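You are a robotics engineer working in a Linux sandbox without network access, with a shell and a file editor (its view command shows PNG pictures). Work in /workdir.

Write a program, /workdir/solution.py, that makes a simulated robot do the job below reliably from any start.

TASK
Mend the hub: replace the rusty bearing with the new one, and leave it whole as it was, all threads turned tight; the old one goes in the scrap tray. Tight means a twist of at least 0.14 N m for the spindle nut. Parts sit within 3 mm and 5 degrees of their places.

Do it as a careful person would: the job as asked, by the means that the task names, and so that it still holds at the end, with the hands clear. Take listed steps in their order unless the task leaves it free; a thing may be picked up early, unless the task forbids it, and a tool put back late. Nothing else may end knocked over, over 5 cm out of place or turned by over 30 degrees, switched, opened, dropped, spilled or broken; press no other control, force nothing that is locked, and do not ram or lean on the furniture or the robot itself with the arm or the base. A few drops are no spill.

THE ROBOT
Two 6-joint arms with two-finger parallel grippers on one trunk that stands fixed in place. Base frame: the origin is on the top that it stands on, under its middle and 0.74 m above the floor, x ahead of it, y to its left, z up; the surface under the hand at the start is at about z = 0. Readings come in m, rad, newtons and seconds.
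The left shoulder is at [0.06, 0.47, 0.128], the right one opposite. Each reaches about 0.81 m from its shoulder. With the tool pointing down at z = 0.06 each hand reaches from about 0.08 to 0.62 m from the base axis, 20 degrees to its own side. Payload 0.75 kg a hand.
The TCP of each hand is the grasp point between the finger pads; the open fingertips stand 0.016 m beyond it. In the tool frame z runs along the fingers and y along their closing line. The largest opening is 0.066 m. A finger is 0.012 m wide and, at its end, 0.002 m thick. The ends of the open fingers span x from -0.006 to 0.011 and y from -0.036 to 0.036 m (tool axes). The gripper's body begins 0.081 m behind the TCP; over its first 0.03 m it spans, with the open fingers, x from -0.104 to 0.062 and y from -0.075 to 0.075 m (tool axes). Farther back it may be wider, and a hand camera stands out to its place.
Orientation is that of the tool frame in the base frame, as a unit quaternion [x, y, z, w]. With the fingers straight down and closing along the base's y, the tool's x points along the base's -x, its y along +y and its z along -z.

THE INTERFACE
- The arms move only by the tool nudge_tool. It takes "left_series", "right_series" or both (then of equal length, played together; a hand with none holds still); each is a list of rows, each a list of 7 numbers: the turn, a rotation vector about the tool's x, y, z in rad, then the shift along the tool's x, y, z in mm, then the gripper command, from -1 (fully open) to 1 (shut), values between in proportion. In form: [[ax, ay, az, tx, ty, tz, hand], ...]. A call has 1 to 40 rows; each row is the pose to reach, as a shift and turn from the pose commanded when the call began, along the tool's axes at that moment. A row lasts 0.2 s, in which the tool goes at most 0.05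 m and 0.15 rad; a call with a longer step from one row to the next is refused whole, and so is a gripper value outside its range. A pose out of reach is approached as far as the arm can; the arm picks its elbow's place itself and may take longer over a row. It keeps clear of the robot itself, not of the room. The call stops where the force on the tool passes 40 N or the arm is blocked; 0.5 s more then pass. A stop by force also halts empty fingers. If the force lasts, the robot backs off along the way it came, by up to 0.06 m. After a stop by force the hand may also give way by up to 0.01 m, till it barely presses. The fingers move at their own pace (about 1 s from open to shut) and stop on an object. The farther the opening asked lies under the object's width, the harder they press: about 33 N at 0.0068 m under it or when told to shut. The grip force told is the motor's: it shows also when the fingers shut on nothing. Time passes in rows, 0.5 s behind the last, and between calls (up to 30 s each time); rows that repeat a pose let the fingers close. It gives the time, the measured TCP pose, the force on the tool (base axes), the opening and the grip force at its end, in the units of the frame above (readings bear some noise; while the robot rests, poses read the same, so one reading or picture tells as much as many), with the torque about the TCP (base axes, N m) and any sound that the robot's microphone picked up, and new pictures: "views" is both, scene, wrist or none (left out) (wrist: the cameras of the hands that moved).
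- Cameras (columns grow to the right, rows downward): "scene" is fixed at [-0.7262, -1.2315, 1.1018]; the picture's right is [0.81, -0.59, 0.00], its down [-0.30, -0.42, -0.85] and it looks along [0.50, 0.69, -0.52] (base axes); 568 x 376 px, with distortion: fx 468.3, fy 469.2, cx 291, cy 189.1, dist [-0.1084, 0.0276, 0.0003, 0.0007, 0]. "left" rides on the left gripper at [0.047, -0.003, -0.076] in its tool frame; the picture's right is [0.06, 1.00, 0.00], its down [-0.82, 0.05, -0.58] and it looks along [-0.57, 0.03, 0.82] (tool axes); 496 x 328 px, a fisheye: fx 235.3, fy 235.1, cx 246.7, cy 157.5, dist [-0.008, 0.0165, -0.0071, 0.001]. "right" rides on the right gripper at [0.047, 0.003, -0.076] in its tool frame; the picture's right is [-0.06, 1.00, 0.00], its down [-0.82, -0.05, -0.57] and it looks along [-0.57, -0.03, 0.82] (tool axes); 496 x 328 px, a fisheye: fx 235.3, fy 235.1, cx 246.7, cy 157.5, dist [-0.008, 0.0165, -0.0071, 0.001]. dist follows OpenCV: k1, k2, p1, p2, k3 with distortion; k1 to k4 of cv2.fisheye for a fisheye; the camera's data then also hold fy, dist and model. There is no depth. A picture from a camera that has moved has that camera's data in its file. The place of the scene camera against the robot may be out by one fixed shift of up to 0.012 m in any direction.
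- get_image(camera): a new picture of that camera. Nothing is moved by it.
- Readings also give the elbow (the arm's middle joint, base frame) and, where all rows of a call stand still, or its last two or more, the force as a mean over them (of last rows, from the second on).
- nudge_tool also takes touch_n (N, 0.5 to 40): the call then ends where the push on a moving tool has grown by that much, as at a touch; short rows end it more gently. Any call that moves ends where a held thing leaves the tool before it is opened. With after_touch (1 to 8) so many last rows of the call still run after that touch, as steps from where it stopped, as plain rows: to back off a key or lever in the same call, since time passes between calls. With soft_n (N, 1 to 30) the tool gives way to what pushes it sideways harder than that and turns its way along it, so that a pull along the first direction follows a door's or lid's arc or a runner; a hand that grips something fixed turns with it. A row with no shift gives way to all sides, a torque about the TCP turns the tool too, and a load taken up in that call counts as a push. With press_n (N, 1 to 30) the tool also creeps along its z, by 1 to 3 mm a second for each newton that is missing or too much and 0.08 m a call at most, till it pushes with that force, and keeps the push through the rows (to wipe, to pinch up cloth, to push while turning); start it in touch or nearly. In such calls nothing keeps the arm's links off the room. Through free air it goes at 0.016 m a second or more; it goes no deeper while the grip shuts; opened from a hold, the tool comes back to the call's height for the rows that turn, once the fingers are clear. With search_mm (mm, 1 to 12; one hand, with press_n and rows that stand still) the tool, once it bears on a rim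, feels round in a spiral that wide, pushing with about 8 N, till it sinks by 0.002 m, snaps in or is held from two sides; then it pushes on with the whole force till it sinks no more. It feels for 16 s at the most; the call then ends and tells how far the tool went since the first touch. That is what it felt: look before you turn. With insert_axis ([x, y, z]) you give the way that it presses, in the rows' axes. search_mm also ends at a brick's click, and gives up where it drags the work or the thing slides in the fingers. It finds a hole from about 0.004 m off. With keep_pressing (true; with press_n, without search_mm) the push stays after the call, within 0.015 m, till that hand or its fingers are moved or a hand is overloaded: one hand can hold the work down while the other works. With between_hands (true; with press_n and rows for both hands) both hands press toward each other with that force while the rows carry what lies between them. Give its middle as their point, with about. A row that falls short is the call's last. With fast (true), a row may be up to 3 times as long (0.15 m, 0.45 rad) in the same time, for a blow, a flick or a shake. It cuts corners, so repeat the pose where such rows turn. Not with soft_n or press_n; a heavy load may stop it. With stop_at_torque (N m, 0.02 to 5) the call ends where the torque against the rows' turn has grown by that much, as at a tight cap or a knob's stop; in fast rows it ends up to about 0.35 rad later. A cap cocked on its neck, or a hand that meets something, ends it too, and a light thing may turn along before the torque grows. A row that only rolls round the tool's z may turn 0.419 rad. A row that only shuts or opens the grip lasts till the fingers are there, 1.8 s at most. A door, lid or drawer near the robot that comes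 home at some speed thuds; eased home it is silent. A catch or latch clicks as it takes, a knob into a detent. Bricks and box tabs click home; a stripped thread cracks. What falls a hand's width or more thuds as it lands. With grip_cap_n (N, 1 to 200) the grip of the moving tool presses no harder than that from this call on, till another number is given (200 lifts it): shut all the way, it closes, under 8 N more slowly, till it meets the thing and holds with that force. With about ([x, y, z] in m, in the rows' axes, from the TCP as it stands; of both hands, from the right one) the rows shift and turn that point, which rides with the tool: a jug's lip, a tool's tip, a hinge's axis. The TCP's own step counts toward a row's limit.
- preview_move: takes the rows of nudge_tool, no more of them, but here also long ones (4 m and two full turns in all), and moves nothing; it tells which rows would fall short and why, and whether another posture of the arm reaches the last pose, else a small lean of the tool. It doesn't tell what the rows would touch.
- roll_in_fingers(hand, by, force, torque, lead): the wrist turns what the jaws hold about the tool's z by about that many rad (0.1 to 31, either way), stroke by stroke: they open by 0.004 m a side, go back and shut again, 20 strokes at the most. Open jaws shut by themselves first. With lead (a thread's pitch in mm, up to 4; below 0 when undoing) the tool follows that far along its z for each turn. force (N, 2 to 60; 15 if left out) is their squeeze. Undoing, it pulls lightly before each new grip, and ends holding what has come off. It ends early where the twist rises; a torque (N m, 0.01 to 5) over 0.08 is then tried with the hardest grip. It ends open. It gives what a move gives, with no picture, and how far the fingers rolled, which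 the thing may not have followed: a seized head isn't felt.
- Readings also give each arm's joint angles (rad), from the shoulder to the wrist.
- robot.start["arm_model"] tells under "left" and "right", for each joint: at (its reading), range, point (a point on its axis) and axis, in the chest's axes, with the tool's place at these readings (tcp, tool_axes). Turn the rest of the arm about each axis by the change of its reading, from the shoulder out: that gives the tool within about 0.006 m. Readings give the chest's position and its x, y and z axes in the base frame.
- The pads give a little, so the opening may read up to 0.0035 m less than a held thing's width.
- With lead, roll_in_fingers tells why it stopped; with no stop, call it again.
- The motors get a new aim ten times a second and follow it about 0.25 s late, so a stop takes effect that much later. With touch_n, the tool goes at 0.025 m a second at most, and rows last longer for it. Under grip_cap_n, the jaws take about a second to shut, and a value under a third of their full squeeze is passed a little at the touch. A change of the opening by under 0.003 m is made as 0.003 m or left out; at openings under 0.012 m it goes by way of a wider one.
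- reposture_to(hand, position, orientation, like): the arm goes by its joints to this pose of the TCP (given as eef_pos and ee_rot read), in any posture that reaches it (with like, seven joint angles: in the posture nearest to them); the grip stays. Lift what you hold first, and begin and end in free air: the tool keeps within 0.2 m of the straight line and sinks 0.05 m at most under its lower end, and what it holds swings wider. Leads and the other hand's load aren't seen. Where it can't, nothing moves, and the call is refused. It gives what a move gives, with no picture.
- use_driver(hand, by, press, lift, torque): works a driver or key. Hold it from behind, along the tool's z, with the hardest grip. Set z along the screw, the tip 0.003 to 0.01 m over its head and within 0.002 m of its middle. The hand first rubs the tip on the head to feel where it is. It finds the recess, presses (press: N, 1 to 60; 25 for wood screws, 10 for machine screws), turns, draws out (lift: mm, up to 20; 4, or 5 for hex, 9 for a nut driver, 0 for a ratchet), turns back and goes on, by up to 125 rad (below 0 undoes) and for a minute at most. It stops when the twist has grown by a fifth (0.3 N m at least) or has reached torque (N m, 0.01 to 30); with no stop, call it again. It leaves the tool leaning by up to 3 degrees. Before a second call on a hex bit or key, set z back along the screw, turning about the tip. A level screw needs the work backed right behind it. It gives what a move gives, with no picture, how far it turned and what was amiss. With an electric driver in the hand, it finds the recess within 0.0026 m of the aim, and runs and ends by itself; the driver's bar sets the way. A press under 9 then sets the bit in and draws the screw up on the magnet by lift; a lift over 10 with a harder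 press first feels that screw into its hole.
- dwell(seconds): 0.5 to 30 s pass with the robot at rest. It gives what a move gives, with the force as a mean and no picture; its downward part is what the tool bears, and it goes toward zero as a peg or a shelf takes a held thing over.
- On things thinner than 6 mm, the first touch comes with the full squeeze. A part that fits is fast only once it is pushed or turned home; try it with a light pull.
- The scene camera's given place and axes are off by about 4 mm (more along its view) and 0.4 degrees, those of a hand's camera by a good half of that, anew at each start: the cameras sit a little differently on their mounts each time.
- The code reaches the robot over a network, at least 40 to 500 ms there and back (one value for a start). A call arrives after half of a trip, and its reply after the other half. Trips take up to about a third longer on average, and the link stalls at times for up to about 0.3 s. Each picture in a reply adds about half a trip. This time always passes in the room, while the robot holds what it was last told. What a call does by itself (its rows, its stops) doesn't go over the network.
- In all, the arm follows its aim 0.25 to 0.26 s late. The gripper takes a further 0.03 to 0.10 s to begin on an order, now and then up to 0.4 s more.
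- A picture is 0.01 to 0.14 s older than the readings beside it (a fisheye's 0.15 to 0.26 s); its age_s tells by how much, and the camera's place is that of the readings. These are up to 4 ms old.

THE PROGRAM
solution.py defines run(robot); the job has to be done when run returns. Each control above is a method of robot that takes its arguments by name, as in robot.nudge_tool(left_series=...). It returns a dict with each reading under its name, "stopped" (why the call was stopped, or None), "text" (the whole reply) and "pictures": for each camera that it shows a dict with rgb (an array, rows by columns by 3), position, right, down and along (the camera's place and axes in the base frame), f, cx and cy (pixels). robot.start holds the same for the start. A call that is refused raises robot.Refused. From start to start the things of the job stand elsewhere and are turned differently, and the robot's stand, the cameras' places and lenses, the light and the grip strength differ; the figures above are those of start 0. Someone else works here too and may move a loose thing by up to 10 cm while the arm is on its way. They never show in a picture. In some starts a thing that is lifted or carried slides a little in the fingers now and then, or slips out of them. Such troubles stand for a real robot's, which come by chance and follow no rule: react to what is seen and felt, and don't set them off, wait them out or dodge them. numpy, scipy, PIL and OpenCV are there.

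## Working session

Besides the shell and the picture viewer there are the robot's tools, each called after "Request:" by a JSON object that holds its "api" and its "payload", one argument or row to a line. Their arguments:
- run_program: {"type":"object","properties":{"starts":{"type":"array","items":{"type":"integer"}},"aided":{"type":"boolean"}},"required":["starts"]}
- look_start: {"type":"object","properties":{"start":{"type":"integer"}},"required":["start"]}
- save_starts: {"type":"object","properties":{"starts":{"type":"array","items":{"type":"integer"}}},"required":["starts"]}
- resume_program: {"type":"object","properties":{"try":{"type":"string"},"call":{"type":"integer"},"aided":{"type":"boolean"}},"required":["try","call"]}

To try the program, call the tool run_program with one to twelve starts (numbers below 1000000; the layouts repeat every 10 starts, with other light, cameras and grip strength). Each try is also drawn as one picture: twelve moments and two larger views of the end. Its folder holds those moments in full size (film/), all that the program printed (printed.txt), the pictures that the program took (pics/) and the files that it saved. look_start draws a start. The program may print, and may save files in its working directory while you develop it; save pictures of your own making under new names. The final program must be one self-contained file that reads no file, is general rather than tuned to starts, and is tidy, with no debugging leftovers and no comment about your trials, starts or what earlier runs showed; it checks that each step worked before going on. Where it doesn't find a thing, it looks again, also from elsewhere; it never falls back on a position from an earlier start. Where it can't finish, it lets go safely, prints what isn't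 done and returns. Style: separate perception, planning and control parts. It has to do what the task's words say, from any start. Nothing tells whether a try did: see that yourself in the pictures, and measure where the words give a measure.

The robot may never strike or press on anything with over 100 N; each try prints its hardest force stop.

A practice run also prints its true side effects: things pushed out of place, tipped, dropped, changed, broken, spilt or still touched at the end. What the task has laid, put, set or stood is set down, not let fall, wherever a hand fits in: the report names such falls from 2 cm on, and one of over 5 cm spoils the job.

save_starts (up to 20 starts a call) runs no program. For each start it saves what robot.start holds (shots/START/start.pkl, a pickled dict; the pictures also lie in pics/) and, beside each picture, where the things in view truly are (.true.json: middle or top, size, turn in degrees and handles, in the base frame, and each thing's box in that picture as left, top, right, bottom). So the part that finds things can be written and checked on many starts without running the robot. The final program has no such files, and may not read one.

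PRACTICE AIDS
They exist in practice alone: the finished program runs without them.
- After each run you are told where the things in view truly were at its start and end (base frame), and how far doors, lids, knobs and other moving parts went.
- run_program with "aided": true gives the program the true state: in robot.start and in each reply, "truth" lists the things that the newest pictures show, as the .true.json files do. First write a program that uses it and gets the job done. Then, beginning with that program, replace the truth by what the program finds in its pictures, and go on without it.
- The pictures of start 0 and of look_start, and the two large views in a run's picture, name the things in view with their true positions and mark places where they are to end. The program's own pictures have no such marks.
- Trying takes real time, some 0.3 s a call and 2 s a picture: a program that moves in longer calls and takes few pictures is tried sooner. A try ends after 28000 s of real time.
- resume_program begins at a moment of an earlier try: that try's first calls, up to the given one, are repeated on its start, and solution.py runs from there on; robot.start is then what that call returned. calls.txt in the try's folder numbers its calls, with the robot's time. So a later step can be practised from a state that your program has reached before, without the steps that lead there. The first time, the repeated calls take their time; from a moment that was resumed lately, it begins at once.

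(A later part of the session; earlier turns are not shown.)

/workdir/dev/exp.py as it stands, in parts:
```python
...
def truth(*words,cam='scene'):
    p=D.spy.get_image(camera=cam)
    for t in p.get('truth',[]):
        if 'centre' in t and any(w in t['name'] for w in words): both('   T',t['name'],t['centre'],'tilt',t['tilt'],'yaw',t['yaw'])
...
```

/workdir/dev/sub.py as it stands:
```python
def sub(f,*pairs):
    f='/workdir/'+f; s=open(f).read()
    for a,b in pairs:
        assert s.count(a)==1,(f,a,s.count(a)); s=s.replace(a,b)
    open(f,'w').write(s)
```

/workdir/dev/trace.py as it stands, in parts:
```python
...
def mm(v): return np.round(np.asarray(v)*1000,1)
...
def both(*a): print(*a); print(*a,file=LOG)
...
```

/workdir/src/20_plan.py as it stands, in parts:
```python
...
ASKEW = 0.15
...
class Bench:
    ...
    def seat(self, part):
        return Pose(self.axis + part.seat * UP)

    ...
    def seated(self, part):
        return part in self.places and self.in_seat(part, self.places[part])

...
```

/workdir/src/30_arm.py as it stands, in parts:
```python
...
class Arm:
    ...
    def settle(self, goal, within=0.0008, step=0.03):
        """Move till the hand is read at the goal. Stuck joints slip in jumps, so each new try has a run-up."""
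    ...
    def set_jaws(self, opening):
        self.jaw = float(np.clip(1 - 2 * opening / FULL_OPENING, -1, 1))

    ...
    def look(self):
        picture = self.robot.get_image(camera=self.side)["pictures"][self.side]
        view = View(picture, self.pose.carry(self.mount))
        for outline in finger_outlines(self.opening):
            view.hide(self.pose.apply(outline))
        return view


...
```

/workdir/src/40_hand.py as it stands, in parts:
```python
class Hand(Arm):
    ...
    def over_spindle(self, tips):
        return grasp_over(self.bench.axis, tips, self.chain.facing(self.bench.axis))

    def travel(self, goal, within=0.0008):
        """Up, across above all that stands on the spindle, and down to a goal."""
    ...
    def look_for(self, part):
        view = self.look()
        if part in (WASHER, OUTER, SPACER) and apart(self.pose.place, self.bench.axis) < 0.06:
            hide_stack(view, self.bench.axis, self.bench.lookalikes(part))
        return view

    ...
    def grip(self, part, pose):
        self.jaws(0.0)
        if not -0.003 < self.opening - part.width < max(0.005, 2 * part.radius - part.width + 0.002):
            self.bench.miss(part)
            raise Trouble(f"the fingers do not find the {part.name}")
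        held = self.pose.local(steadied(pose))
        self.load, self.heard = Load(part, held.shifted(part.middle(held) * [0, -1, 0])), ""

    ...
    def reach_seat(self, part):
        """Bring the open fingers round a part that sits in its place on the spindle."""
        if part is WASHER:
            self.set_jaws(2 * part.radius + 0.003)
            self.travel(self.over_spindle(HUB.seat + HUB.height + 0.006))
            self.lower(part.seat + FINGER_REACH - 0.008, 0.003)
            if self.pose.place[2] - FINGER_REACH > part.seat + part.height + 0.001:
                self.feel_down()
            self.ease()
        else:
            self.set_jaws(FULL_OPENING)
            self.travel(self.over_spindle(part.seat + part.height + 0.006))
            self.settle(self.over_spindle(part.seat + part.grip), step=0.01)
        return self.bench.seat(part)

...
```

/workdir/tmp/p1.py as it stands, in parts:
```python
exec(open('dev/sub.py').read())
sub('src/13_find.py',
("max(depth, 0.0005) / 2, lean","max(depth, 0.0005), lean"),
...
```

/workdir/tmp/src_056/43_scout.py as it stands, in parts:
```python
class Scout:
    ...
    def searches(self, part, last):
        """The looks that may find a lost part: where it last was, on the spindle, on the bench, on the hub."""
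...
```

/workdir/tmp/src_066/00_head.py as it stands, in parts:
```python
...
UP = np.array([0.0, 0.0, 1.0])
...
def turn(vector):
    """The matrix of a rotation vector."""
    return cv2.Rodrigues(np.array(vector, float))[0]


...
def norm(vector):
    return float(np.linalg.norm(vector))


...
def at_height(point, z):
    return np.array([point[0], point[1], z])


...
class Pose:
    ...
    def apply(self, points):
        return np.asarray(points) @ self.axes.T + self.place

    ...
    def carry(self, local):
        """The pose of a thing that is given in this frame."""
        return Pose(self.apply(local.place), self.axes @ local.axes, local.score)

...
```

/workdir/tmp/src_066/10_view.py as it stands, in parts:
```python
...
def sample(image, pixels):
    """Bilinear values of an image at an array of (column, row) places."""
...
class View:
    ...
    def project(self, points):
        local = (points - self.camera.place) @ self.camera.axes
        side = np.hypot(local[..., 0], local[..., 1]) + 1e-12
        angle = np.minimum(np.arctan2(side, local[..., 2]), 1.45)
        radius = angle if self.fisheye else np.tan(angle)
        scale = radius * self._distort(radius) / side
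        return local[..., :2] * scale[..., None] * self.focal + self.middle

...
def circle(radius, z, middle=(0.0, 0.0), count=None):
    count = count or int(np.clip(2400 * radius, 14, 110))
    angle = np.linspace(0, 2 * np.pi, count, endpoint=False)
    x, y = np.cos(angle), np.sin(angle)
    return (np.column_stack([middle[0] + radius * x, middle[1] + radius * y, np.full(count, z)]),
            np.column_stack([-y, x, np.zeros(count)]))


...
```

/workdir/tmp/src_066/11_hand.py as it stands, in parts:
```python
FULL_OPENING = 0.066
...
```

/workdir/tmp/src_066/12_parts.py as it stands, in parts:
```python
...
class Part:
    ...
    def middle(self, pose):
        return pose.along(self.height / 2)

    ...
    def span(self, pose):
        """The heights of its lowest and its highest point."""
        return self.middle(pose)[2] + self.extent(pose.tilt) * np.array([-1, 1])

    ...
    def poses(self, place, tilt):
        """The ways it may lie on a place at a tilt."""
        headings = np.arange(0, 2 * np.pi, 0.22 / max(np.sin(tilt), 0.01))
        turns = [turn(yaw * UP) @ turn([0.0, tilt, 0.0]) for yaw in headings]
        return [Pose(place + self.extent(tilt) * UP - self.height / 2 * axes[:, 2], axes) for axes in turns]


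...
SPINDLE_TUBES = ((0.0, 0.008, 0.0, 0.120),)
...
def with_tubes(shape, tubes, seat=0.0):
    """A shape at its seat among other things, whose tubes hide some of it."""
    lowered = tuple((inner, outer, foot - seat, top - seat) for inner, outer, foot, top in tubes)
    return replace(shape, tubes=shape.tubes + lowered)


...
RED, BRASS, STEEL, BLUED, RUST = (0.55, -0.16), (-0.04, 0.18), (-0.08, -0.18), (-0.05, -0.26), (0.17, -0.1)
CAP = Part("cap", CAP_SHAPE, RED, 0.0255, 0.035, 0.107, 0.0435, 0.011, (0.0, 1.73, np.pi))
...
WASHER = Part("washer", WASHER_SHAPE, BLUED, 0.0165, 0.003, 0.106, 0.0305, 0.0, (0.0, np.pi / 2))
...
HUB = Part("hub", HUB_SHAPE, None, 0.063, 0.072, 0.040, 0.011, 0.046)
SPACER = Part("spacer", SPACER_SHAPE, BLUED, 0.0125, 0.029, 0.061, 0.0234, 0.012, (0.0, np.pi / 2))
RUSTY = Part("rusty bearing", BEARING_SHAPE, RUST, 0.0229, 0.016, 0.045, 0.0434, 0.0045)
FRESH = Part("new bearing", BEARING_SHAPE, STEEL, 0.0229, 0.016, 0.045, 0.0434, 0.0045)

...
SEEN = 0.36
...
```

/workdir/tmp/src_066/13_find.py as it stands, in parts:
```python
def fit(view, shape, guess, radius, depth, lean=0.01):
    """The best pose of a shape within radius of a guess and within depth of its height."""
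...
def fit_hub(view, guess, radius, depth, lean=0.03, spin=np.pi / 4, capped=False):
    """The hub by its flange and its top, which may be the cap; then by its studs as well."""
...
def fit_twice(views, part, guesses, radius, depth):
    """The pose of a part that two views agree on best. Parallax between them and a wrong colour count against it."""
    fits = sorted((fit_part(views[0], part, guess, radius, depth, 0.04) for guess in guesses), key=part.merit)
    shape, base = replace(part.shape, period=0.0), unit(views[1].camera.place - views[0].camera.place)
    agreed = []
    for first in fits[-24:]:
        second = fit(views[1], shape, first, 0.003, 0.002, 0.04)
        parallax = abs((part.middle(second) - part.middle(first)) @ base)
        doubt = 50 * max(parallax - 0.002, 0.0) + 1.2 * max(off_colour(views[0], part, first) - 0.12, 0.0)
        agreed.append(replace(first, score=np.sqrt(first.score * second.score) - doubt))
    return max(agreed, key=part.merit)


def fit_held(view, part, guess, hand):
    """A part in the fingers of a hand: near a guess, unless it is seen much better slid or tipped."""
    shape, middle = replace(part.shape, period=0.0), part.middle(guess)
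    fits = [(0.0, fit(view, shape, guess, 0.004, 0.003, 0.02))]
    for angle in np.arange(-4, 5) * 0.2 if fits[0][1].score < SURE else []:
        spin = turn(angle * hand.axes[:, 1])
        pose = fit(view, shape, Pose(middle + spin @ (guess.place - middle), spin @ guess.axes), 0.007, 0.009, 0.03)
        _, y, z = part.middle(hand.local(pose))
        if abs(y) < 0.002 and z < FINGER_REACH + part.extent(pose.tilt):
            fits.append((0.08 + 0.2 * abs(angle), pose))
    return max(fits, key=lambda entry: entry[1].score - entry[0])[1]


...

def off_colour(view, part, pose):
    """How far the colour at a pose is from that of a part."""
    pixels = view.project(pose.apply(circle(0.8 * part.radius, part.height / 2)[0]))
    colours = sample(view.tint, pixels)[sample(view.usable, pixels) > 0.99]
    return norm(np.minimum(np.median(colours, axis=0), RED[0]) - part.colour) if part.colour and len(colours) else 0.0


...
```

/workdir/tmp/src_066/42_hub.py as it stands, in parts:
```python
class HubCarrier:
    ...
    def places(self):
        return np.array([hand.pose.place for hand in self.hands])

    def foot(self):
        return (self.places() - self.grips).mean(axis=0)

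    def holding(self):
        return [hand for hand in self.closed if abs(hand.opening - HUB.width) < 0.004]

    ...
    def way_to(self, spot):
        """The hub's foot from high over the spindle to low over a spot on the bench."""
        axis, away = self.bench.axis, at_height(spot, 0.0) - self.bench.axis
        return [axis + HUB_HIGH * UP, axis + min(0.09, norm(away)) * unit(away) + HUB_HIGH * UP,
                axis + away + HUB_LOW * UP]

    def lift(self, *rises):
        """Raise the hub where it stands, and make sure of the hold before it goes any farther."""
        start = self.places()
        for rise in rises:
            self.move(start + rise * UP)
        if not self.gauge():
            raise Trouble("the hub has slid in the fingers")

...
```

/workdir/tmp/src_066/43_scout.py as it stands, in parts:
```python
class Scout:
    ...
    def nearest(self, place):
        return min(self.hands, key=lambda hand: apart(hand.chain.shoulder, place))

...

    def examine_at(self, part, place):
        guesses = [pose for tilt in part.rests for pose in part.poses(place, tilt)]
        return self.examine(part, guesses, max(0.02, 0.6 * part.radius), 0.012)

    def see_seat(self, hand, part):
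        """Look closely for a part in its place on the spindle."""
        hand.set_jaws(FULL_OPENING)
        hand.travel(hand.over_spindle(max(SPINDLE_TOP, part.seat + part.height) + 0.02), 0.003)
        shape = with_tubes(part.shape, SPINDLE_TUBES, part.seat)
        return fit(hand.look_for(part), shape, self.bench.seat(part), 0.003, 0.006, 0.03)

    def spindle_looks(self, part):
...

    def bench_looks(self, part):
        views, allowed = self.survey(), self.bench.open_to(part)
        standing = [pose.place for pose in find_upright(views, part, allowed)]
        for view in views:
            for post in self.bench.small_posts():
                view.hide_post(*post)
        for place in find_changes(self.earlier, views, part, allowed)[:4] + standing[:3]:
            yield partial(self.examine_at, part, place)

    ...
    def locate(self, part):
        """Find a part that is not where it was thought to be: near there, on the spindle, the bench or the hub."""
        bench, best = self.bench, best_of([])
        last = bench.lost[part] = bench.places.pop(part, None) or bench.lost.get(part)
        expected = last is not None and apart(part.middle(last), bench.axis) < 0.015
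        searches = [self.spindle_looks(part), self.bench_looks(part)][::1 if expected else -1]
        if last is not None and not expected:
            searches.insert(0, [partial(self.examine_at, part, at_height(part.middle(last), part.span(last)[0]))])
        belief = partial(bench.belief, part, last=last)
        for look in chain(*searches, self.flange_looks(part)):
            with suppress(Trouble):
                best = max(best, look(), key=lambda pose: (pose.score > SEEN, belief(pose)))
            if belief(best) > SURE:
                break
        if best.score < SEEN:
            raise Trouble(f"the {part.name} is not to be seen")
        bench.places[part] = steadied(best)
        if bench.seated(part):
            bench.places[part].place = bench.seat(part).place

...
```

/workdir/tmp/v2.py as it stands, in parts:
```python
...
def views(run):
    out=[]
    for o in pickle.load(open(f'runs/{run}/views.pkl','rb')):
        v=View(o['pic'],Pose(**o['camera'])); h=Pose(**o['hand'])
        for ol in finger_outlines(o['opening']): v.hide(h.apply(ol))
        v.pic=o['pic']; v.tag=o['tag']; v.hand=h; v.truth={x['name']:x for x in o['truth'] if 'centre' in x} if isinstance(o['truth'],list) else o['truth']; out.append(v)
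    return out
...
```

```bash
cd /workdir && python3 - <<'E'
import sys; sys.path.insert(0,'dev')
from sub import sub
sub('src/13_find.py',
('''        doubt = 50 * max(parallax - 0.002, 0.0) + 1.2 * max(off_colour(views[0], part, first) - 0.12, 0.0)
''','''        doubt = 50 * max(parallax - 0.002, 0.0) + colour_doubt(views[0], part, first)
'''),
('''def fit_held(view, part, guess, hand):''','''def fit_seated(view, part, seat):
    """A part in its place round the spindle."""
    pose = fit(view, with_tubes(part.shape, SPINDLE_TUBES, part.seat), seat, 0.003, 0.006, 0.03)
    return replace(pose, score=pose.score - colour_doubt(view, part, pose))


def fit_held(view, part, guess, hand):'''),
('''def off_colour(view, part, pose):
    """How far the colour at a pose is from that of a part."""
    pixels = view.project(pose.apply(circle(0.8 * part.radius, part.height / 2)[0]))
    colours = sample(view.tint, pixels)[sample(view.usable, pixels) > 0.99]
    return norm(np.minimum(np.median(colours, axis=0), RED[0]) - part.colour) if part.colour and len(colours) else 0.0
''','''def colour_doubt(view, part, pose):
    """How much the colour at a pose speaks against a part."""
    pixels = view.project(pose.apply(circle(0.8 * part.radius, part.height / 2)[0]))
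    colours = sample(view.tint, pixels)[sample(view.usable, pixels) > 0.99]
    if not part.colour or not len(colours):
        return 0.0
    return 1.2 * max(norm(np.minimum(np.median(colours, axis=0), RED[0]) - part.colour) - 0.12, 0.0)
'''))
sub('src/43_scout.py',
('''        shape = with_tubes(part.shape, SPINDLE_TUBES, part.seat)
        return fit(hand.look_for(part), shape, self.bench.seat(part), 0.003, 0.006, 0.03)
''','''        return fit_seated(hand.look_for(part), part, self.bench.seat(part))

    def see_studs(self):
        """Note how the hub stands turned on the spindle, where it spins at a touch."""
        bench, hand = self.bench, self.nearest(self.bench.axis)
        hand.set_jaws(FULL_OPENING)
        hand.travel(hand.over_spindle(0.165), 0.003)
        hub = fit_hub(hand.look(), bench.places[HUB], 0.004, 0.004, capped=bench.seated(CAP))
        if hub.score > SEEN:
            bench.places[HUB].axes = turn(hub.yaw * UP)
'''),
('''    def examine_at(self, part, place):
        guesses = [pose for tilt in part.rests for pose in part.poses(place, tilt)]
''','''    def examine_at(self, part, place, on_edge=False):
        """A washer on its edge looks like any straight edge, so it is sought like that only where it was left so."""
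        tilts = part.rests[:1] if part is WASHER and not on_edge else part.rests
        guesses = [pose for tilt in tilts for pose in part.poses(place, tilt)]
'''),
('''    def bench_looks(self, part):
        views, allowed''','''    def bench_looks(self, part):
        if self.bench.seated(HUB):
            self.see_studs()
        views, allowed'''),
('''            searches.insert(0, [partial(self.examine_at, part, at_height(part.middle(last), part.span(last)[0]))])
''','''            under = at_height(part.middle(last), part.span(last)[0])
            searches.insert(0, [partial(self.examine_at, part, under, last.tilt > ASKEW)])
'''))
sub('src/12_parts.py',
('RUST, 0.0229, 0.016, 0.045, 0.0434, 0.0045)','RUST, 0.0229, 0.016, 0.045, 0.0434, 0.002)'),
('STEEL, 0.0229, 0.016, 0.045, 0.0434, 0.0045)','STEEL, 0.0229, 0.016, 0.045, 0.0434, 0.0025)'))
E
grep -n "failed" src/*.py
```

```text
src/20_plan.py:263:    def grasp(self, arm, part, pose, opening, failed):
src/20_plan.py:264:        """The yaw and lean at which to take a part: along its axis if there is room, and not as it has failed."""
src/20_plan.py:272:                cost += sum(0.05 * shortfall(norm(turn_vector(hand.axes @ axes.T)), 0.6) for axes in failed)
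src/40_hand.py:10:        self.failed = []
src/40_hand.py:79:        yaw, lean = self.bench.planner(without=[part]).grasp(self, part, pose, opening, self.failed)
src/40_hand.py:80:        self.failed.append(hand_axes(yaw, lean))
src/40_hand.py:109:        self.failed, self.bench.misses = [], []
```

```bash
cd /workdir && python3 - <<'E'
import sys; sys.path.insert(0,'dev')
from sub import sub
sub('src/40_hand.py',
('''        """Bring the open fingers round a part that sits in its place on the spindle."""''','''        """Bring the open fingers round a part that sits in its place on the spindle; deeper if that has failed."""'''),
('''            self.settle(self.over_spindle(part.seat + part.grip), step=0.01)
''','''            self.settle(self.over_spindle(part.seat + part.grip - 0.0015 * min(len(self.failed), 2)), step=0.01)
        self.failed.append(self.aim.axes)
'''))
E
sed -n 58,78p src/40_hand.py; python3 dev/build.py dev; rm -rf tmp/src_071; cp -r src tmp/src_071
```

```text
        if seen.score > SEEN:
            self.load.pose = self.pose.local(seen)

    def reach_seat(self, part):
        """Bring the open fingers round a part that sits in its place on the spindle; deeper if that has failed."""
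        if part is WASHER:
            self.set_jaws(2 * part.radius + 0.003)
            self.travel(self.over_spindle(HUB.seat + HUB.height + 0.006))
            self.lower(part.seat + FINGER_REACH - 0.008, 0.003)
            if self.pose.place[2] - FINGER_REACH > part.seat + part.height + 0.001:
                self.feel_down()
            self.ease()
        else:
            self.set_jaws(FULL_OPENING)
            self.travel(self.over_spindle(part.seat + part.height + 0.006))
            self.settle(self.over_spindle(part.seat + part.grip - 0.0015 * min(len(self.failed), 2)), step=0.01)
        self.failed.append(self.aim.axes)
        return self.bench.seat(part)

    def reach_for(self, part):
        """Bring the open fingers round a loose part, looking at it twice on the way."""
built 2377 lines
undefined [] unused [] [] long []
```

Request:
{"api": "run_program", "payload": {
  "starts": [0,1,2,3,4,5,6,7,8,9],
  "aided": true
}}

```text
start 0: the program ran to its end; ended at 1441 s after 713 calls; force stops 0; side effects: none; picture: runs/071_start0/film.png
truly, at the start (base frame, m): new bearing middle [0.151, -0.19, 0.008], turned 143.0 degrees; four-stud hub middle [0.14, 0.05, 0.076], turned -90.0 degrees; red grease cap middle [0.14, 0.05, 0.125], turned -90.0 degrees; scrap tray top [0.054, 0.26, 0.004], turned -103.0 degrees; hub leaflet middle [0.447, 0.123, 0.133], turned -99.0 degrees; scrap tray middle [0.054, 0.26, 0.014], turned -103.0 degrees
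truly, at the end (base frame, m): four-stud hub middle [0.14, 0.05, 0.076], turned -89.0 degrees; red grease cap middle [0.14, 0.05, 0.125], turned -115.0 degrees; rusty bearing middle [0.06, 0.252, 0.012], turned -123.0 degrees; scrap tray top [0.06, 0.257, 0.004], turned -103.0 degrees; scrap tray middle [0.06, 0.257, 0.014], turned -103.0 degrees; hub leaflet middle [0.447, 0.123, 0.133], turned -99.0 degrees
=== finished 713

start 1: the program ran to its end; ended at 2781 s after 1364 calls; force stops 0; side effects: none; picture: runs/071_start1/film.png
truly, at the start (base frame, m): new bearing middle [0.027, -0.176, 0.008], turned -72.0 degrees; four-stud hub middle [0.14, -0.05, 0.076], turned -90.0 degrees; red grease cap middle [0.14, -0.05, 0.125], turned -90.0 degrees; scrap tray top [0.164, 0.168, 0.004], turned -91.0 degrees; hub leaflet middle [0.416, 0.058, 0.133], turned -98.0 degrees; scrap tray middle [0.164, 0.168, 0.014], turned -91.0 degrees
truly, at the end (base frame, m): new bearing middle [0.14, -0.05, 0.053], turned -132.0 degrees; bearing spacer middle [0.14, -0.05, 0.075], turned -118.0 degrees; four-stud hub middle [0.105, -0.186, 0.036], turned -86.0 degrees; small outer bearing middle [0.106, -0.186, 0.058], turned -86.0 degrees; spindle washer middle [-0.003, -0.149, 0.002], turned -172.0 degrees; spindle nut middle [0.214, -0.308, 0.008], turned 149.0 degrees; red grease cap middle [-0.011, -0.24, 0.018], turned -136.0 degrees; rusty bearing middle [0.166, 0.165, 0.012], turned -97.0 degrees; scrap tray top [0.163, 0.168, 0.004], turned -91.0 degrees; scrap tray middle [0.163, 0.168, 0.014], turned -91.0 degrees; hub leaflet middle [0.416, 0.058, 0.133], turned -98.0 degrees
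591 Mishap: the spacer is not to be seen.
706 Mishap: the spacer is not to be seen.
819 Mishap: the spacer is not to be seen.
924 Mishap: the spacer is not to be seen.
1032 Mishap: the spacer is not to be seen.
1140 Mishap: the spacer is not to be seen.
1249 Mishap: the spacer is not to be seen.
1359 Mishap: the spacer is not to be seen.
=== TROUBLE 14 1359 no more tries

start 2: the program ran to its end; ended at 1408 s after 727 calls; force stops 0; side effects: none; picture: runs/071_start2/film.png
truly, at the start (base frame, m): new bearing middle [0.181, 0.196, 0.008], turned 2.0 degrees; four-stud hub middle [0.16, 0.05, 0.076], turned 90.0 degrees; red grease cap middle [0.16, 0.05, 0.125], turned 90.0 degrees; scrap tray top [0.132, -0.114, 0.004], turned 97.0 degrees
truly, at the end (base frame, m): four-stud hub middle [0.16, 0.051, 0.076], turned 89.0 degrees; red grease cap middle [0.16, 0.051, 0.125], turned -154.0 degrees; rusty bearing middle [0.124, -0.119, 0.012], turned 106.0 degrees; scrap tray top [0.132, -0.114, 0.004], turned 97.0 degrees; scrap tray middle [0.132, -0.114, 0.014], turned 97.0 degrees
=== finished 727

start 3: the program ran to its end; ended at 1614 s after 775 calls; force stops 0; side effects: none; picture: runs/071_start3/film.png
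truly, at the start (base frame, m): new bearing middle [0.212, 0.185, 0.008], turned 31.0 degrees; four-stud hub middle [0.16, 0.05, 0.076], turned 90.0 degrees; red grease cap middle [0.16, 0.05, 0.125], turned 90.0 degrees; scrap tray top [0.024, -0.187, 0.004], turned 101.0 degrees; scrap tray middle [0.024, -0.187, 0.014], turned 101.0 degrees
truly, at the end (base frame, m): four-stud hub middle [0.161, 0.051, 0.076], turned 90.0 degrees; red grease cap middle [0.161, 0.051, 0.125], turned -21.0 degrees; rusty bearing middle [0.033, -0.193, 0.012], turned 113.0 degrees; scrap tray top [0.029, -0.187, 0.004], turned 103.0 degrees; scrap tray middle [0.029, -0.187, 0.014], turned 103.0 degrees
520 Mishap: the washer is not where it was.
=== finished 775

start 4: the program ran to its end; ended at 1967 s after 1034 calls; force stops 0; side effects: none; picture: runs/071_start4/film.png
truly, at the start (base frame, m): new bearing middle [0.132, -0.12, 0.008], turned 32.0 degrees; four-stud hub middle [0.14, 0.05, 0.076], turned -90.0 degrees; red grease cap middle [0.14, 0.05, 0.125], turned -90.0 degrees; scrap tray top [0.085, 0.246, 0.004], turned -79.0 degrees; hub leaflet middle [0.388, 0.146, 0.133], turned -81.0 degrees; scrap tray middle [0.085, 0.246, 0.014], turned -79.0 degrees
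truly, at the end (base frame, m): four-stud hub middle [0.141, 0.051, 0.076], turned -89.0 degrees; red grease cap middle [0.141, 0.051, 0.125], turned -175.0 degrees; rusty bearing middle [0.083, 0.243, 0.012], turned -96.0 degrees; scrap tray top [0.087, 0.247, 0.004], turned -79.0 degrees; scrap tray middle [0.087, 0.247, 0.014], turned -79.0 degrees; hub leaflet middle [0.388, 0.146, 0.133], turned -81.0 degrees
570 Mishap: the spacer is not to be seen.
=== finished 1034

start 5: the program ran to its end; ended at 1483 s after 735 calls; force stops 0; side effects: none; picture: runs/071_start5/film.png
truly, at the start (base frame, m): new bearing middle [0.183, -0.159, 0.008], turned 12.0 degrees; four-stud hub middle [0.14, 0.05, 0.076], turned -90.0 degrees; red grease cap middle [0.14, 0.05, 0.125], turned -90.0 degrees; scrap tray top [0.086, 0.222, 0.004], turned -100.0 degrees; hub leaflet middle [0.417, 0.171, 0.133], turned -105.0 degrees; scrap tray middle [0.086, 0.222, 0.014], turned -100.0 degrees
truly, at the end (base frame, m): four-stud hub middle [0.14, 0.05, 0.076], turned -90.0 degrees; red grease cap middle [0.14, 0.05, 0.125], turned -154.0 degrees; rusty bearing middle [0.084, 0.228, 0.012], turned -128.0 degrees; scrap tray top [0.085, 0.222, 0.004], turned -100.0 degrees; scrap tray middle [0.085, 0.222, 0.014], turned -100.0 degrees; hub leaflet middle [0.417, 0.171, 0.133], turned -105.0 degrees
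=== finished 735

start 6: the program ran to its end; ended at 1700 s after 884 calls; force stops 0; side effects: none; picture: runs/071_start6/film.png
truly, at the start (base frame, m): new bearing middle [0.143, -0.106, 0.008], turned 159.0 degrees; four-stud hub middle [0.14, 0.05, 0.076], turned -90.0 degrees; red grease cap middle [0.14, 0.05, 0.125], turned -90.0 degrees; scrap tray top [0.069, 0.278, 0.004], turned -91.0 degrees; scrap tray middle [0.069, 0.278, 0.014], turned -91.0 degrees; hub leaflet middle [0.432, 0.073, 0.133], turned -101.0 degrees
truly, at the end (base frame, m): new bearing middle [0.14, 0.05, 0.053], turned -169.0 degrees; bearing spacer middle [0.14, 0.05, 0.075], turned -94.0 degrees; four-stud hub middle [0.336, -0.043, 0.036], turned -90.0 degrees; spindle washer middle [0.269, 0.202, 0.002], turned 177.0 degrees; spindle nut middle [0.023, 0.152, 0.008], turned 20.0 degrees; red grease cap middle [0.193, 0.182, 0.018], turned 43.0 degrees; rusty bearing middle [0.073, 0.28, 0.012], turned -104.0 degrees; scrap tray top [0.072, 0.278, 0.004], turned -91.0 degrees; scrap tray middle [0.072, 0.278, 0.014], turned -91.0 degrees; hub leaflet middle [0.491, 0.075, 0.133], turned -90.0 degrees
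516 Mishap: a stud of the hub is not in the fingers.
567 Mishap: the hub is not to be seen.
619 Mishap: the hub is not to be seen.
671 Mishap: the hub is not to be seen.
723 Mishap: the hub is not to be seen.
775 Mishap: the hub is not to be seen.
827 Mishap: the hub is not to be seen.
879 Mishap: the hub is not to be seen.
=== TROUBLE 15 879 no more tries

start 7: the program ran to its end; ended at 1626 s after 799 calls; force stops 0; side effects: none; picture: runs/071_start7/film.png
truly, at the start (base frame, m): new bearing middle [0.247, -0.062, 0.008], turned 151.0 degrees; four-stud hub middle [0.14, 0.05, 0.076], turned -90.0 degrees; red grease cap middle [0.14, 0.05, 0.125], turned -90.0 degrees; scrap tray top [0.178, 0.32, 0.004], turned -70.0 degrees; scrap tray middle [0.178, 0.32, 0.014], turned -70.0 degrees; hub leaflet middle [0.427, 0.148, 0.133], turned -85.0 degrees
truly, at the end (base frame, m): four-stud hub middle [0.14, 0.051, 0.076], turned -91.0 degrees; red grease cap middle [0.14, 0.051, 0.125], turned -91.0 degrees; rusty bearing middle [0.176, 0.325, 0.012], turned -95.0 degrees; scrap tray middle [0.177, 0.319, 0.014], turned -70.0 degrees; hub leaflet middle [0.427, 0.148, 0.133], turned -85.0 degrees
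526 Mishap: the hub does not go down.
=== finished 799

start 8: the program ran to its end; ended at 1733 s after 867 calls; force stops 0; side effects: hub body is still touched; picture: runs/071_start8/film.png
truly, at the start (base frame, m): new bearing middle [0.133, -0.157, 0.008], turned -139.0 degrees; four-stud hub middle [0.14, 0.05, 0.076], turned -90.0 degrees; red grease cap middle [0.14, 0.05, 0.125], turned -90.0 degrees; scrap tray top [0.139, 0.296, 0.004], turned -63.0 degrees; scrap tray middle [0.139, 0.296, 0.014], turned -63.0 degrees; hub leaflet middle [0.398, 0.047, 0.133], turned -101.0 degrees
truly, at the end (base frame, m): new bearing middle [0.14, 0.051, 0.053], turned -90.0 degrees; bearing spacer middle [0.14, 0.05, 0.075], turned -76.0 degrees; four-stud hub middle [0.036, -0.085, 0.049], turned 20.0 degrees; small outer bearing middle [0.021, -0.055, 0.016], turned -34.0 degrees; spindle washer middle [-0.005, 0.195, 0.002], turned -16.0 degrees; spindle nut middle [0.206, 0.195, 0.008], turned 31.0 degrees; red grease cap middle [0.059, 0.178, 0.018], turned 154.0 degrees; rusty bearing middle [0.144, 0.303, 0.012], turned -77.0 degrees; scrap tray top [0.139, 0.296, 0.004], turned -63.0 degrees; scrap tray middle [0.139, 0.296, 0.014], turned -63.0 degrees; hub leaflet middle [0.398, 0.047, 0.133], turned -101.0 degrees
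500 Mishap: a stud of the hub is not in the fingers.
550 Mishap: the hub is not to be seen.
602 Mishap: the hub is not to be seen.
654 Mishap: the hub is not to be seen.
706 Mishap: the hub is not to be seen.
758 Mishap: the hub is not to be seen.
810 Mishap: the hub is not to be seen.
862 Mishap: the hub is not to be seen.
=== TROUBLE 15 862 no more tries

start 9: the program ran to its end; ended at 1655 s after 813 calls; force stops 2, the hardest at 54 N; side effects: none; picture: runs/071_start9/film.png
truly, at the start (base frame, m): new bearing middle [0.158, -0.238, 0.008], turned -88.0 degrees; four-stud hub middle [0.14, 0.05, 0.076], turned -90.0 degrees; red grease cap middle [0.14, 0.05, 0.125], turned -90.0 degrees; scrap tray top [0.193, 0.287, 0.004], turned -74.0 degrees; hub leaflet middle [0.393, 0.109, 0.133], turned -90.0 degrees; scrap tray middle [0.193, 0.287, 0.014], turned -74.0 degrees
truly, at the end (base frame, m): four-stud hub middle [0.141, 0.05, 0.076], turned -90.0 degrees; red grease cap middle [0.141, 0.05, 0.125], turned -81.0 degrees; rusty bearing middle [0.197, 0.294, 0.012], turned -85.0 degrees; scrap tray top [0.199, 0.288, 0.004], turned -74.0 degrees; scrap tray middle [0.199, 0.288, 0.014], turned -74.0 degrees; hub leaflet middle [0.393, 0.109, 0.133], turned -90.0 degrees
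145 Mishap: the nut slipped from the fingers.
168 Mishap: the nut slipped from the fingers.
193 Mishap: the nut slipped from the fingers.
=== finished 813
```

```bash
cd /workdir; for s in 1 4; do awk '/=== step 14 /,/Mishap/' runs/071_start$s/trace.txt | cut -c1-200 | grep -A14 "> confirm"; echo; done
```

```text
 485   > confirm right spacer
 485    > see_seat right spacer
 486     . settle n1  r [135.3 -48.5 158.4] off[-1.4  2.1 -1.6] F[-0. -0. -8.] Tz-0.01 w0.0659
 487     W bearing spacer [0.14, -0.05, 0.075] tilt 0 yaw -118.0 was [0.139, -0.05, 0.145] -117.0
 487     ~ fit pic 487 P([136.  -52.1  -0.1] tilt 0.4 yaw -0 s0.45) 
 487     ~ fit pic 487 P([136.4 -52.6  60.8] tilt 0.1 yaw -0 s0.32) new bearing d[-3.6 -2.6 15.8] t0 y-132.0 | aring spacer d[-3.6 -2.6 -0.2] t0 y-118.0
 487    < see_seat P([136.4 -52.6  60.8] tilt 0.1 yaw -0 s0.29)
 487    > locate spacer
 487     > examine spacer (P([136.2 -53.1  61. ] tilt 0.0 yaw 0 s0.00) P([133.3 -53.1  63.3] til 0.01 0.005
 491      . settle n1  r [144.5 -74.3 200.1] off[ 0.9 -0.5  0.9] F[ 2.  1. -6.] Tz0.01 w0.0659
 492      ~ fit pic 492 P([135.9 -52.7  -0. ] tilt 0.3 yaw -0 s0.39) 
 496      . settle n1  r [129.3 -30.8 199.1] off[ 0.5  1.6 -0.1] F[ -2. -14.  -5.] Tz0.03 w0.0659
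 497      ~ fit pic 497 P([136.9 -52.9  -0.1] tilt 0.7 yaw 0 s0.40) 
 497      ~ fit_twice pic 497 P([139.6 -48.4  60.9] tilt 0.3 yaw -0 s0.25) new bearing d[-0.4  1.6 15.9] t0 y-132.0 | aring spacer d[-0.4  1.6 -0.1] t0 y-118.0
 497     < examine P([139.6 -48.4  60.9] tilt 0.3 yaw -0 s0.25)

 441   > confirm left spacer
 441    > see_seat left spacer
 442     . settle n1  l [141.8  52.7 160.3] off[1.6 2.2 0.3] F[-0.  2. -8.] Tz-0.02 w0.0660
 443     W bearing spacer [0.14, 0.05, 0.075] tilt 0 yaw -91.0 was [0.141, 0.05, 0.147] -90.0
 443     ~ fit pic 443 P([139.1  51.4  -0.4] tilt 0.5 yaw -0 s0.49) 
 443     ~ fit pic 443 P([139.9  52.2  60.7] tilt 0.0 yaw -0 s0.35) new bearing d[-0.1  2.2 15.7] t0 y93.0 | aring spacer d[-0.1  2.2 -0.3] t0 y-91.0
 443    < see_seat P([139.9  52.2  60.7] tilt 0.0 yaw -0 s0.35)
 443    > locate spacer
 443     > examine spacer (P([139.8  52.9  61. ] tilt 0.0 yaw 0 s0.00) P([136.9  52.9  63.3] til 0.01 0.005
 447      . settle n1  l [133.4  30.4 196.6] off[ 0.9 -1.8 -2.6] F[ 1. -2.  5.] Tz0.04 w0.0660
 448      ~ fit pic 448 P([141.4  51.1  -0.2] tilt 0.1 yaw -0 s0.44) 
 452      . settle n1  l [147.4  75.  197.1] off[ 0.4  1.3 -2.1] F[-3. 13. -7.] Tz0.00 w0.0660
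 453      ~ fit pic 453 P([138.7  52.2  -0.2] tilt 0.3 yaw 0 s0.43) 
 453      ~ fit_twice pic 453 P([144.6  49.3  83.3] tilt 10.9 yaw 125 s0.27) 
 453     < examine P([144.6  49.3  83.3] tilt 10.9 yaw 125 s0.27)
```

```bash
cd /workdir && for s in 6 8; do awk '/=== step 15 /,/locate hub/' runs/071_start$s/trace.txt | cut -c1-250; echo; done
```

```text
=== step 15 after call 482 put back the hub
 482  > refit_hub
 482   > to_spindle
 482    > grip
 487     . settle n3  l [186.6 -59.1 125.3] off[-1.1 -0.7 -0.7] F[ 1. -3.  6.] Tz-0.09 w0.0660
 488     ~ fit_hub pic 488 P([ 152.9 -100.5    0.4] tilt 0.6 yaw -46 s0.62) our-stud hub d[-0.1 -2.5  0.4] t0 y-93.0
 490     . settle n2  r [ 117.4 -141.5  127.2] off[-0.4  0.8  0.7] F[0. 1. 6.] Tz0.08 w0.0660
 491     ~ fit_hub pic 491 P([ 149.8 -100.2    0. ] tilt 1.0 yaw -46 s0.55) our-stud hub d[-3.2 -2.2  0. ] t0 y-93.0
 492     . settle n1  l [189.6 -60.4  82. ] off[-1.6  0.3  0.4] F[ 2. -3.  5.] Tz-0.10 w0.0244
 493     ~ fit_hub pic 493 P([ 154.  -100.8    0.6] tilt 0.8 yaw -45 s0.47) our-stud hub d[ 1.  -2.8  0.6] t0 y-93.0
 495     . settle n2  r [ 116.3 -139.6   82.3] off[-0.5  1.3  0.8] F[1. 0. 6.] Tz0.08 w0.0244
 496     ~ fit_hub pic 496 P([146.3 -98.5   1. ] tilt 1.2 yaw -46 s0.41) our-stud hub d[-6.7 -0.5  1. ] t0 y-93.0
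 497     . settle n1  l [191.6 -60.7  56.1] off[ 0.8 -0.6 -0.1] F[ 1. -4.  5.] Tz-0.12 w0.0244
 498     . jaws n1  l [192.  -60.6  55.6] off[ 1.2 -0.5 -0.6] F[ 2. -5.  5.] Tz-0.09 w0.0175
 499       .. l [192.2 -60.7  53. ] off[ 1.4 -0.6 -0.2] F[ 0. -2.  4.] Tz-0.14 w0.0175
 500       .. l [192.1 -60.4  50.5] off[ 1.3 -0.3  0.3] F[ 1. -3.  4.] Tz-0.14 w0.0175
 501       .. l [192.3 -60.5  49.3] off[ 1.5 -0.4  2.1] F[ 1. -3.  8.] Tz-0.19 w0.0175
 502       .. l [192.8 -61.2  49.4] off[ 2.  -1.1  5.2] F[2. 0. 9.] Tz-0.18 w0.0175
 502     . lower n4 True l [192.8 -61.2  49.4] off[ 2.  -1.1  5.2] F[2. 0. 9.] Tz-0.18 w0.0175
 504     . settle n1  r [ 112.4 -139.4   56.9] off[-0.1 -0.3  0. ] F[1. 2. 5.] Tz0.08 w0.0244
 505     . jaws n1  r [ 111.5 -139.7   56.3] off[-1.  -0.6 -0.6] F[ 1. -0.  2.] Tz-0.09 w0.0175
 506       .. r [ 111.6 -139.7   54.3] off[-0.9 -0.6  0.4] F[0. 2. 6.] Tz0.08 w0.0175
 507       .. r [ 111.6 -139.1   51.4] off[-0.9  0.   0.5] F[1. 0. 9.] Tz0.11 w0.0175
 508       .. r [ 111.4 -137.9   51.4] off[-1.1  1.2  3.5] F[-1. -2. 14.] Tz0.20 w0.0175
 508     . lower n3 True r [ 111.4 -137.9   51.4] off[-1.1  1.2  3.5] F[-1. -2. 14.] Tz0.20 w0.0175
 510     . jaws n1  l [192.9 -61.5  50.3] off[ 0.1 -0.3  0.9] F[-2.  2.  0.] Tz0.08 w0.0112
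 511     . jaws n1  r [ 110.8 -138.6   51.3] off[-0.6 -0.7 -0.1] F[-0.  3.  0.] Tz0.10 w0.0112
 513    > gauge
 514     W four-stud hub [0.151, -0.097, 0.057] tilt 3 yaw -92.0 was [0.153, -0.098, 0.036] -93.0
 514     W small outer bearing [0.151, -0.095, 0.079] tilt 3 yaw -86.0 was [0.153, -0.097, 0.058] -86.0
 514     ~ fit_hub pic 514 P([ 151.6 -102.9   22.3] tilt 2.6 yaw -46 s0.43) our-stud hub d[ 0.6 -5.9  1.3] t3 y-92.0
 515     ~ fit_hub pic 515 P([ 144.9 -100.4   22.4] tilt 3.9 yaw -45 s0.43) our-stud hub d[-6.1 -3.4  0.4] t3 y-93.0
 515    < gauge True
 515    . lift n4  l [188.9 -60.   69.7] off[ -9.1   2.1 -16.7] F[ -4.  -4. -13.] Tz-0.03 w0.0112 r [ 111.  -139.1   74.8] off[  1.   -5.5 -10.2] F[  3.   2. -17.] Tz-0.12 w0.0112
 516    !! stopped in row 11 (right hand): the held thing left the tool; the commanded pose is now the measured one
 516 Mishap: a stud of the hub is not in the fingers.
 516  > recover hub
 518   > locate hub

=== step 15 after call 466 put back the hub
 466  > refit_hub
 466   > to_spindle
 466    > grip
 470     . settle n2  l [161.6 -99.  124.6] off[-0.6  0.1 -1.4] F[-1.  9. -0.] Tz0.03 w0.0658
 471     ~ fit_hub pic 471 P([ 122.3 -136.4    0.2] tilt 0.5 yaw 37 s0.62) our-stud hub d[-9.7 -4.4  0.2] t0 y-95.0
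 473     . settle n2  r [  83.3 -174.6  125.8] off[ 0.  -1.5 -0.3] F[1. 0. 6.] Tz0.07 w0.0658
 474     ~ fit_hub pic 474 P([ 123.7 -137.6    1.1] tilt 0.6 yaw 40 s0.55) our-stud hub d[-8.3 -5.6  1.1] t0 y-95.0
 476     . settle n2  l [ 165.  -101.2   81.4] off[ 0.1  0.2 -0.4] F[0. 1. 3.] Tz-0.07 w0.0235
 477     ~ fit_hub pic 477 P([ 122.8 -136.1    0.6] tilt 0.8 yaw 36 s0.50) our-stud hub d[-9.2 -4.1  0.6] t0 y-95.0
 478     . settle n1  r [  86.5 -174.9   84.1] off[-0.2  0.   1.4] F[-1.  2.  7.] Tz0.11 w0.0244
 479     ~ fit_hub pic 479 P([ 122.6 -136.9    1.6] tilt 0.8 yaw 40 s0.46) our-stud hub d[-9.4 -4.9  1.6] t0 y-95.0
 481     . settle n2  l [ 166.  -102.5   55.3] off[ 0.2 -0.4 -0.7] F[ 2. -4.  5.] Tz-0.08 w0.0235
 482     . jaws n1  l [ 166.6 -101.9   53.3] off[ 0.8  0.2 -2.7] F[ 0. -0.  3.] Tz0.00 w0.0165
 483       .. l [ 166.7 -102.1   51.1] off[ 0.9  0.  -1.9] F[ 0. -0.  4.] Tz-0.07 w0.0165
 484       .. l [ 166.7 -102.1   49.4] off[ 0.9  0.  -0.6] F[ 0. -2.  8.] Tz-0.12 w0.0168
 485       .. l [ 167.1 -103.4   49.5] off[ 1.3 -1.3  2.5] F[ 2. -4. 12.] Tz-0.12 w0.0168
 485     . lower n3 True l [ 167.1 -103.4   49.5] off[ 1.3 -1.3  2.5] F[ 2. -4. 12.] Tz-0.12 w0.0168
 488     . settle n2  r [  85.1 -175.    57.1] off[-1.   0.1  0.4] F[0. 0. 7.] Tz0.15 w0.0244
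 489     . jaws n1  r [  85.  -175.4   56.6] off[-1.1 -0.3 -0.1] F[ 0. -1.  6.] Tz0.05 w0.0174
 490       .. r [  84.9 -175.5   54.4] off[-1.2 -0.4  0.7] F[1. 1. 6.] Tz0.10 w0.0174
 491       .. r [  85.  -175.    50.8] off[-1.1  0.1  0.1] F[ 0. -2.  6.] Tz0.16 w0.0174
 492       .. r [  85.1 -173.8   50.4] off[-1.   1.3  2.7] F[ 2. -3. 13.] Tz0.20 w0.0174
 492     . lower n3 True r [  85.1 -173.8   50.4] off[-1.   1.3  2.7] F[ 2. -3. 13.] Tz0.20 w0.0174
 494     . jaws n1  l [ 165.8 -104.1   50.8] off[-1.3 -0.7  1.3] F[ 0. -6.  2.] Tz-0.12 w0.0113
 495     . jaws n1  r [  84.4 -173.3   50.7] off[-0.7  0.5  0.3] F[3. 3. 1.] Tz0.09 w0.0113
 497    > gauge
 498     W four-stud hub [0.13, -0.132, 0.057] tilt 4 yaw -94.0 was [0.132, -0.132, 0.036] -95.0
 498     W small outer bearing [0.131, -0.131, 0.079] tilt 4 yaw -94.0 was [0.133, -0.132, 0.058] -95.0
 498     ~ fit_hub pic 498 P([ 121.4 -139.1   21.4] tilt 3.9 yaw 38 s0.42) our-stud hub d[-8.6 -7.1  0.4] t4 y-94.0
 499     ~ fit_hub pic 499 P([ 121.8 -140.4   22.6] tilt 4.7 yaw 41 s0.45) our-stud hub d[-8.2 -9.4  0.6] t4 y-95.0
 499    < gauge True
 499    . lift n4  l [ 162.9 -102.6   69.5] off[ -8.2   2.2 -17.9] F[ -5.   0. -14.] Tz-0.05 w0.0113 r [  84.6 -174.9   74.2] off[ -0.1  -5.9 -10.2] F[  2.   3. -20.] Tz-0.15 w0.0110
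 500    !! stopped in row 15 (left hand): the held thing left the tool; the commanded pose is now the measured one
 500 Mishap: a stud of the hub is not in the fingers.
 500  > recover hub
 502   > locate hub
```

```bash
cd /workdir && sed -n 514,519p runs/071_start6/calls.txt | cut -c1-700; echo; sed -n 499,503p runs/071_start8/calls.txt | cut -c1-700; ls runs/071_start6/film; for s in 6 8; do awk '/=== step 15 /,0' runs/071_start$s/trace.txt | grep " W " | head -12 | cut -c1-150; done
```

```text
514 966.7 s get_image
515 968.1 s get_image
516 972.5 s nudge_tool
517 974.4 s nudge_tool
518 976.4 s nudge_tool
519 977.7 s nudge_tool

499 990.5 s get_image
500 996.3 s nudge_tool
501 998.3 s nudge_tool
502 1000.4 s nudge_tool
503 1004.3 s nudge_tool
00_0s.png
01_47s.png
02_95s.png
03_153s.png
04_239s.png
05_369s.png
06_609s.png
07_751s.png
08_926s.png
09_1144s.png
10_1413s.png
11_1700s.png
 514     W four-stud hub [0.151, -0.097, 0.057] tilt 3 yaw -92.0 was [0.153, -0.098, 0.036] -93.0
 514     W small outer bearing [0.151, -0.095, 0.079] tilt 3 yaw -86.0 was [0.153, -0.097, 0.058] -86.0
 525     W four-stud hub [0.336, -0.043, 0.036] tilt 180 yaw -90.0 was [0.151, -0.097, 0.057] -92.0
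 525     W small outer bearing [0.334, -0.041, 0.008] tilt 180 yaw -51.0 was [0.151, -0.095, 0.079] -86.0
 525     W hub leaflet [0.491, 0.075, 0.133] tilt 0 yaw -90.0 was [0.432, 0.073, 0.133] -101.0
 498     W four-stud hub [0.13, -0.132, 0.057] tilt 4 yaw -94.0 was [0.132, -0.132, 0.036] -95.0
 498     W small outer bearing [0.131, -0.131, 0.079] tilt 4 yaw -94.0 was [0.133, -0.132, 0.058] -95.0
 508     W four-stud hub [0.036, -0.081, 0.05] tilt 124 yaw 20.0 was [0.13, -0.132, 0.057] -94.0
 508     W small outer bearing [0.022, -0.056, 0.018] tilt 78 yaw -11.0 was [0.131, -0.131, 0.079] -94.0
 513     W small outer bearing [0.022, -0.055, 0.016] tilt 72 yaw -30.0 was [0.022, -0.056, 0.018] -11.0
 689     W four-stud hub [0.037, -0.083, 0.05] tilt 125 yaw 19.0 was [0.036, -0.081, 0.05] 20.0
 829     W four-stud hub [0.037, -0.085, 0.049] tilt 126 yaw 20.0 was [0.037, -0.083, 0.05] 19.0
```

View /workdir/runs/071_start6/film.png

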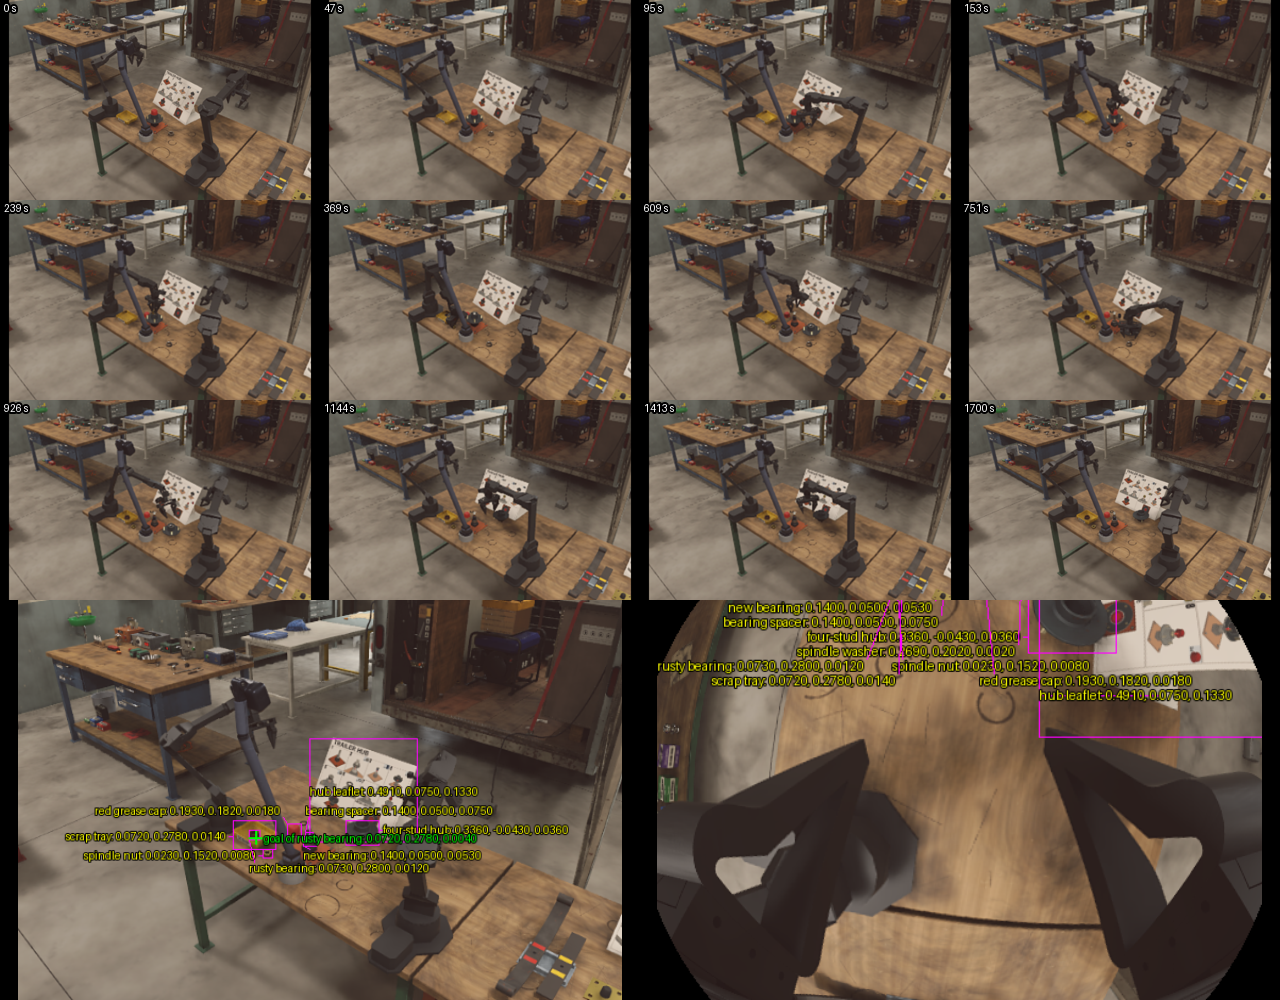

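```bash
cd /workdir && cat > tmp/e72.py <<'E'
def exp(job):
    c=job.carrier; b=job.bench
    inner=play
    def chopped(commands):
        n=len(next(iter(commands.values())))
        if len(commands)==2 and len(c.holding())==2 and n>6:
            for k in range(0,n,2):
                ok=inner({a:p[k:k+2] for a,p in commands.items()})
                l,r=job.hands
                both('row',k+2,'foot',mm(c.foot()),'sep %.1f'%(1000*norm(l.pose.place-r.pose.place)),'dz %.1f'%(1000*(l.pose.place-r.pose.place)[2]),'L',l.force.round(0),l.torque.round(2),l.opening,'R',r.force.round(0),r.torque.round(2),r.opening)
                if not ok: return False
            return True
        return inner(commands)
    globals()['play']=chopped
    c.grip(); c.lift(0.012,0.025)
    c.carry(*c.way_to(b.places[HUB].place)[::-1],step=0.012)
    truth('hub')
E
python3 dev/exp.py 071_start6 15 tmp/e72.py
```

```text
(no output)
```

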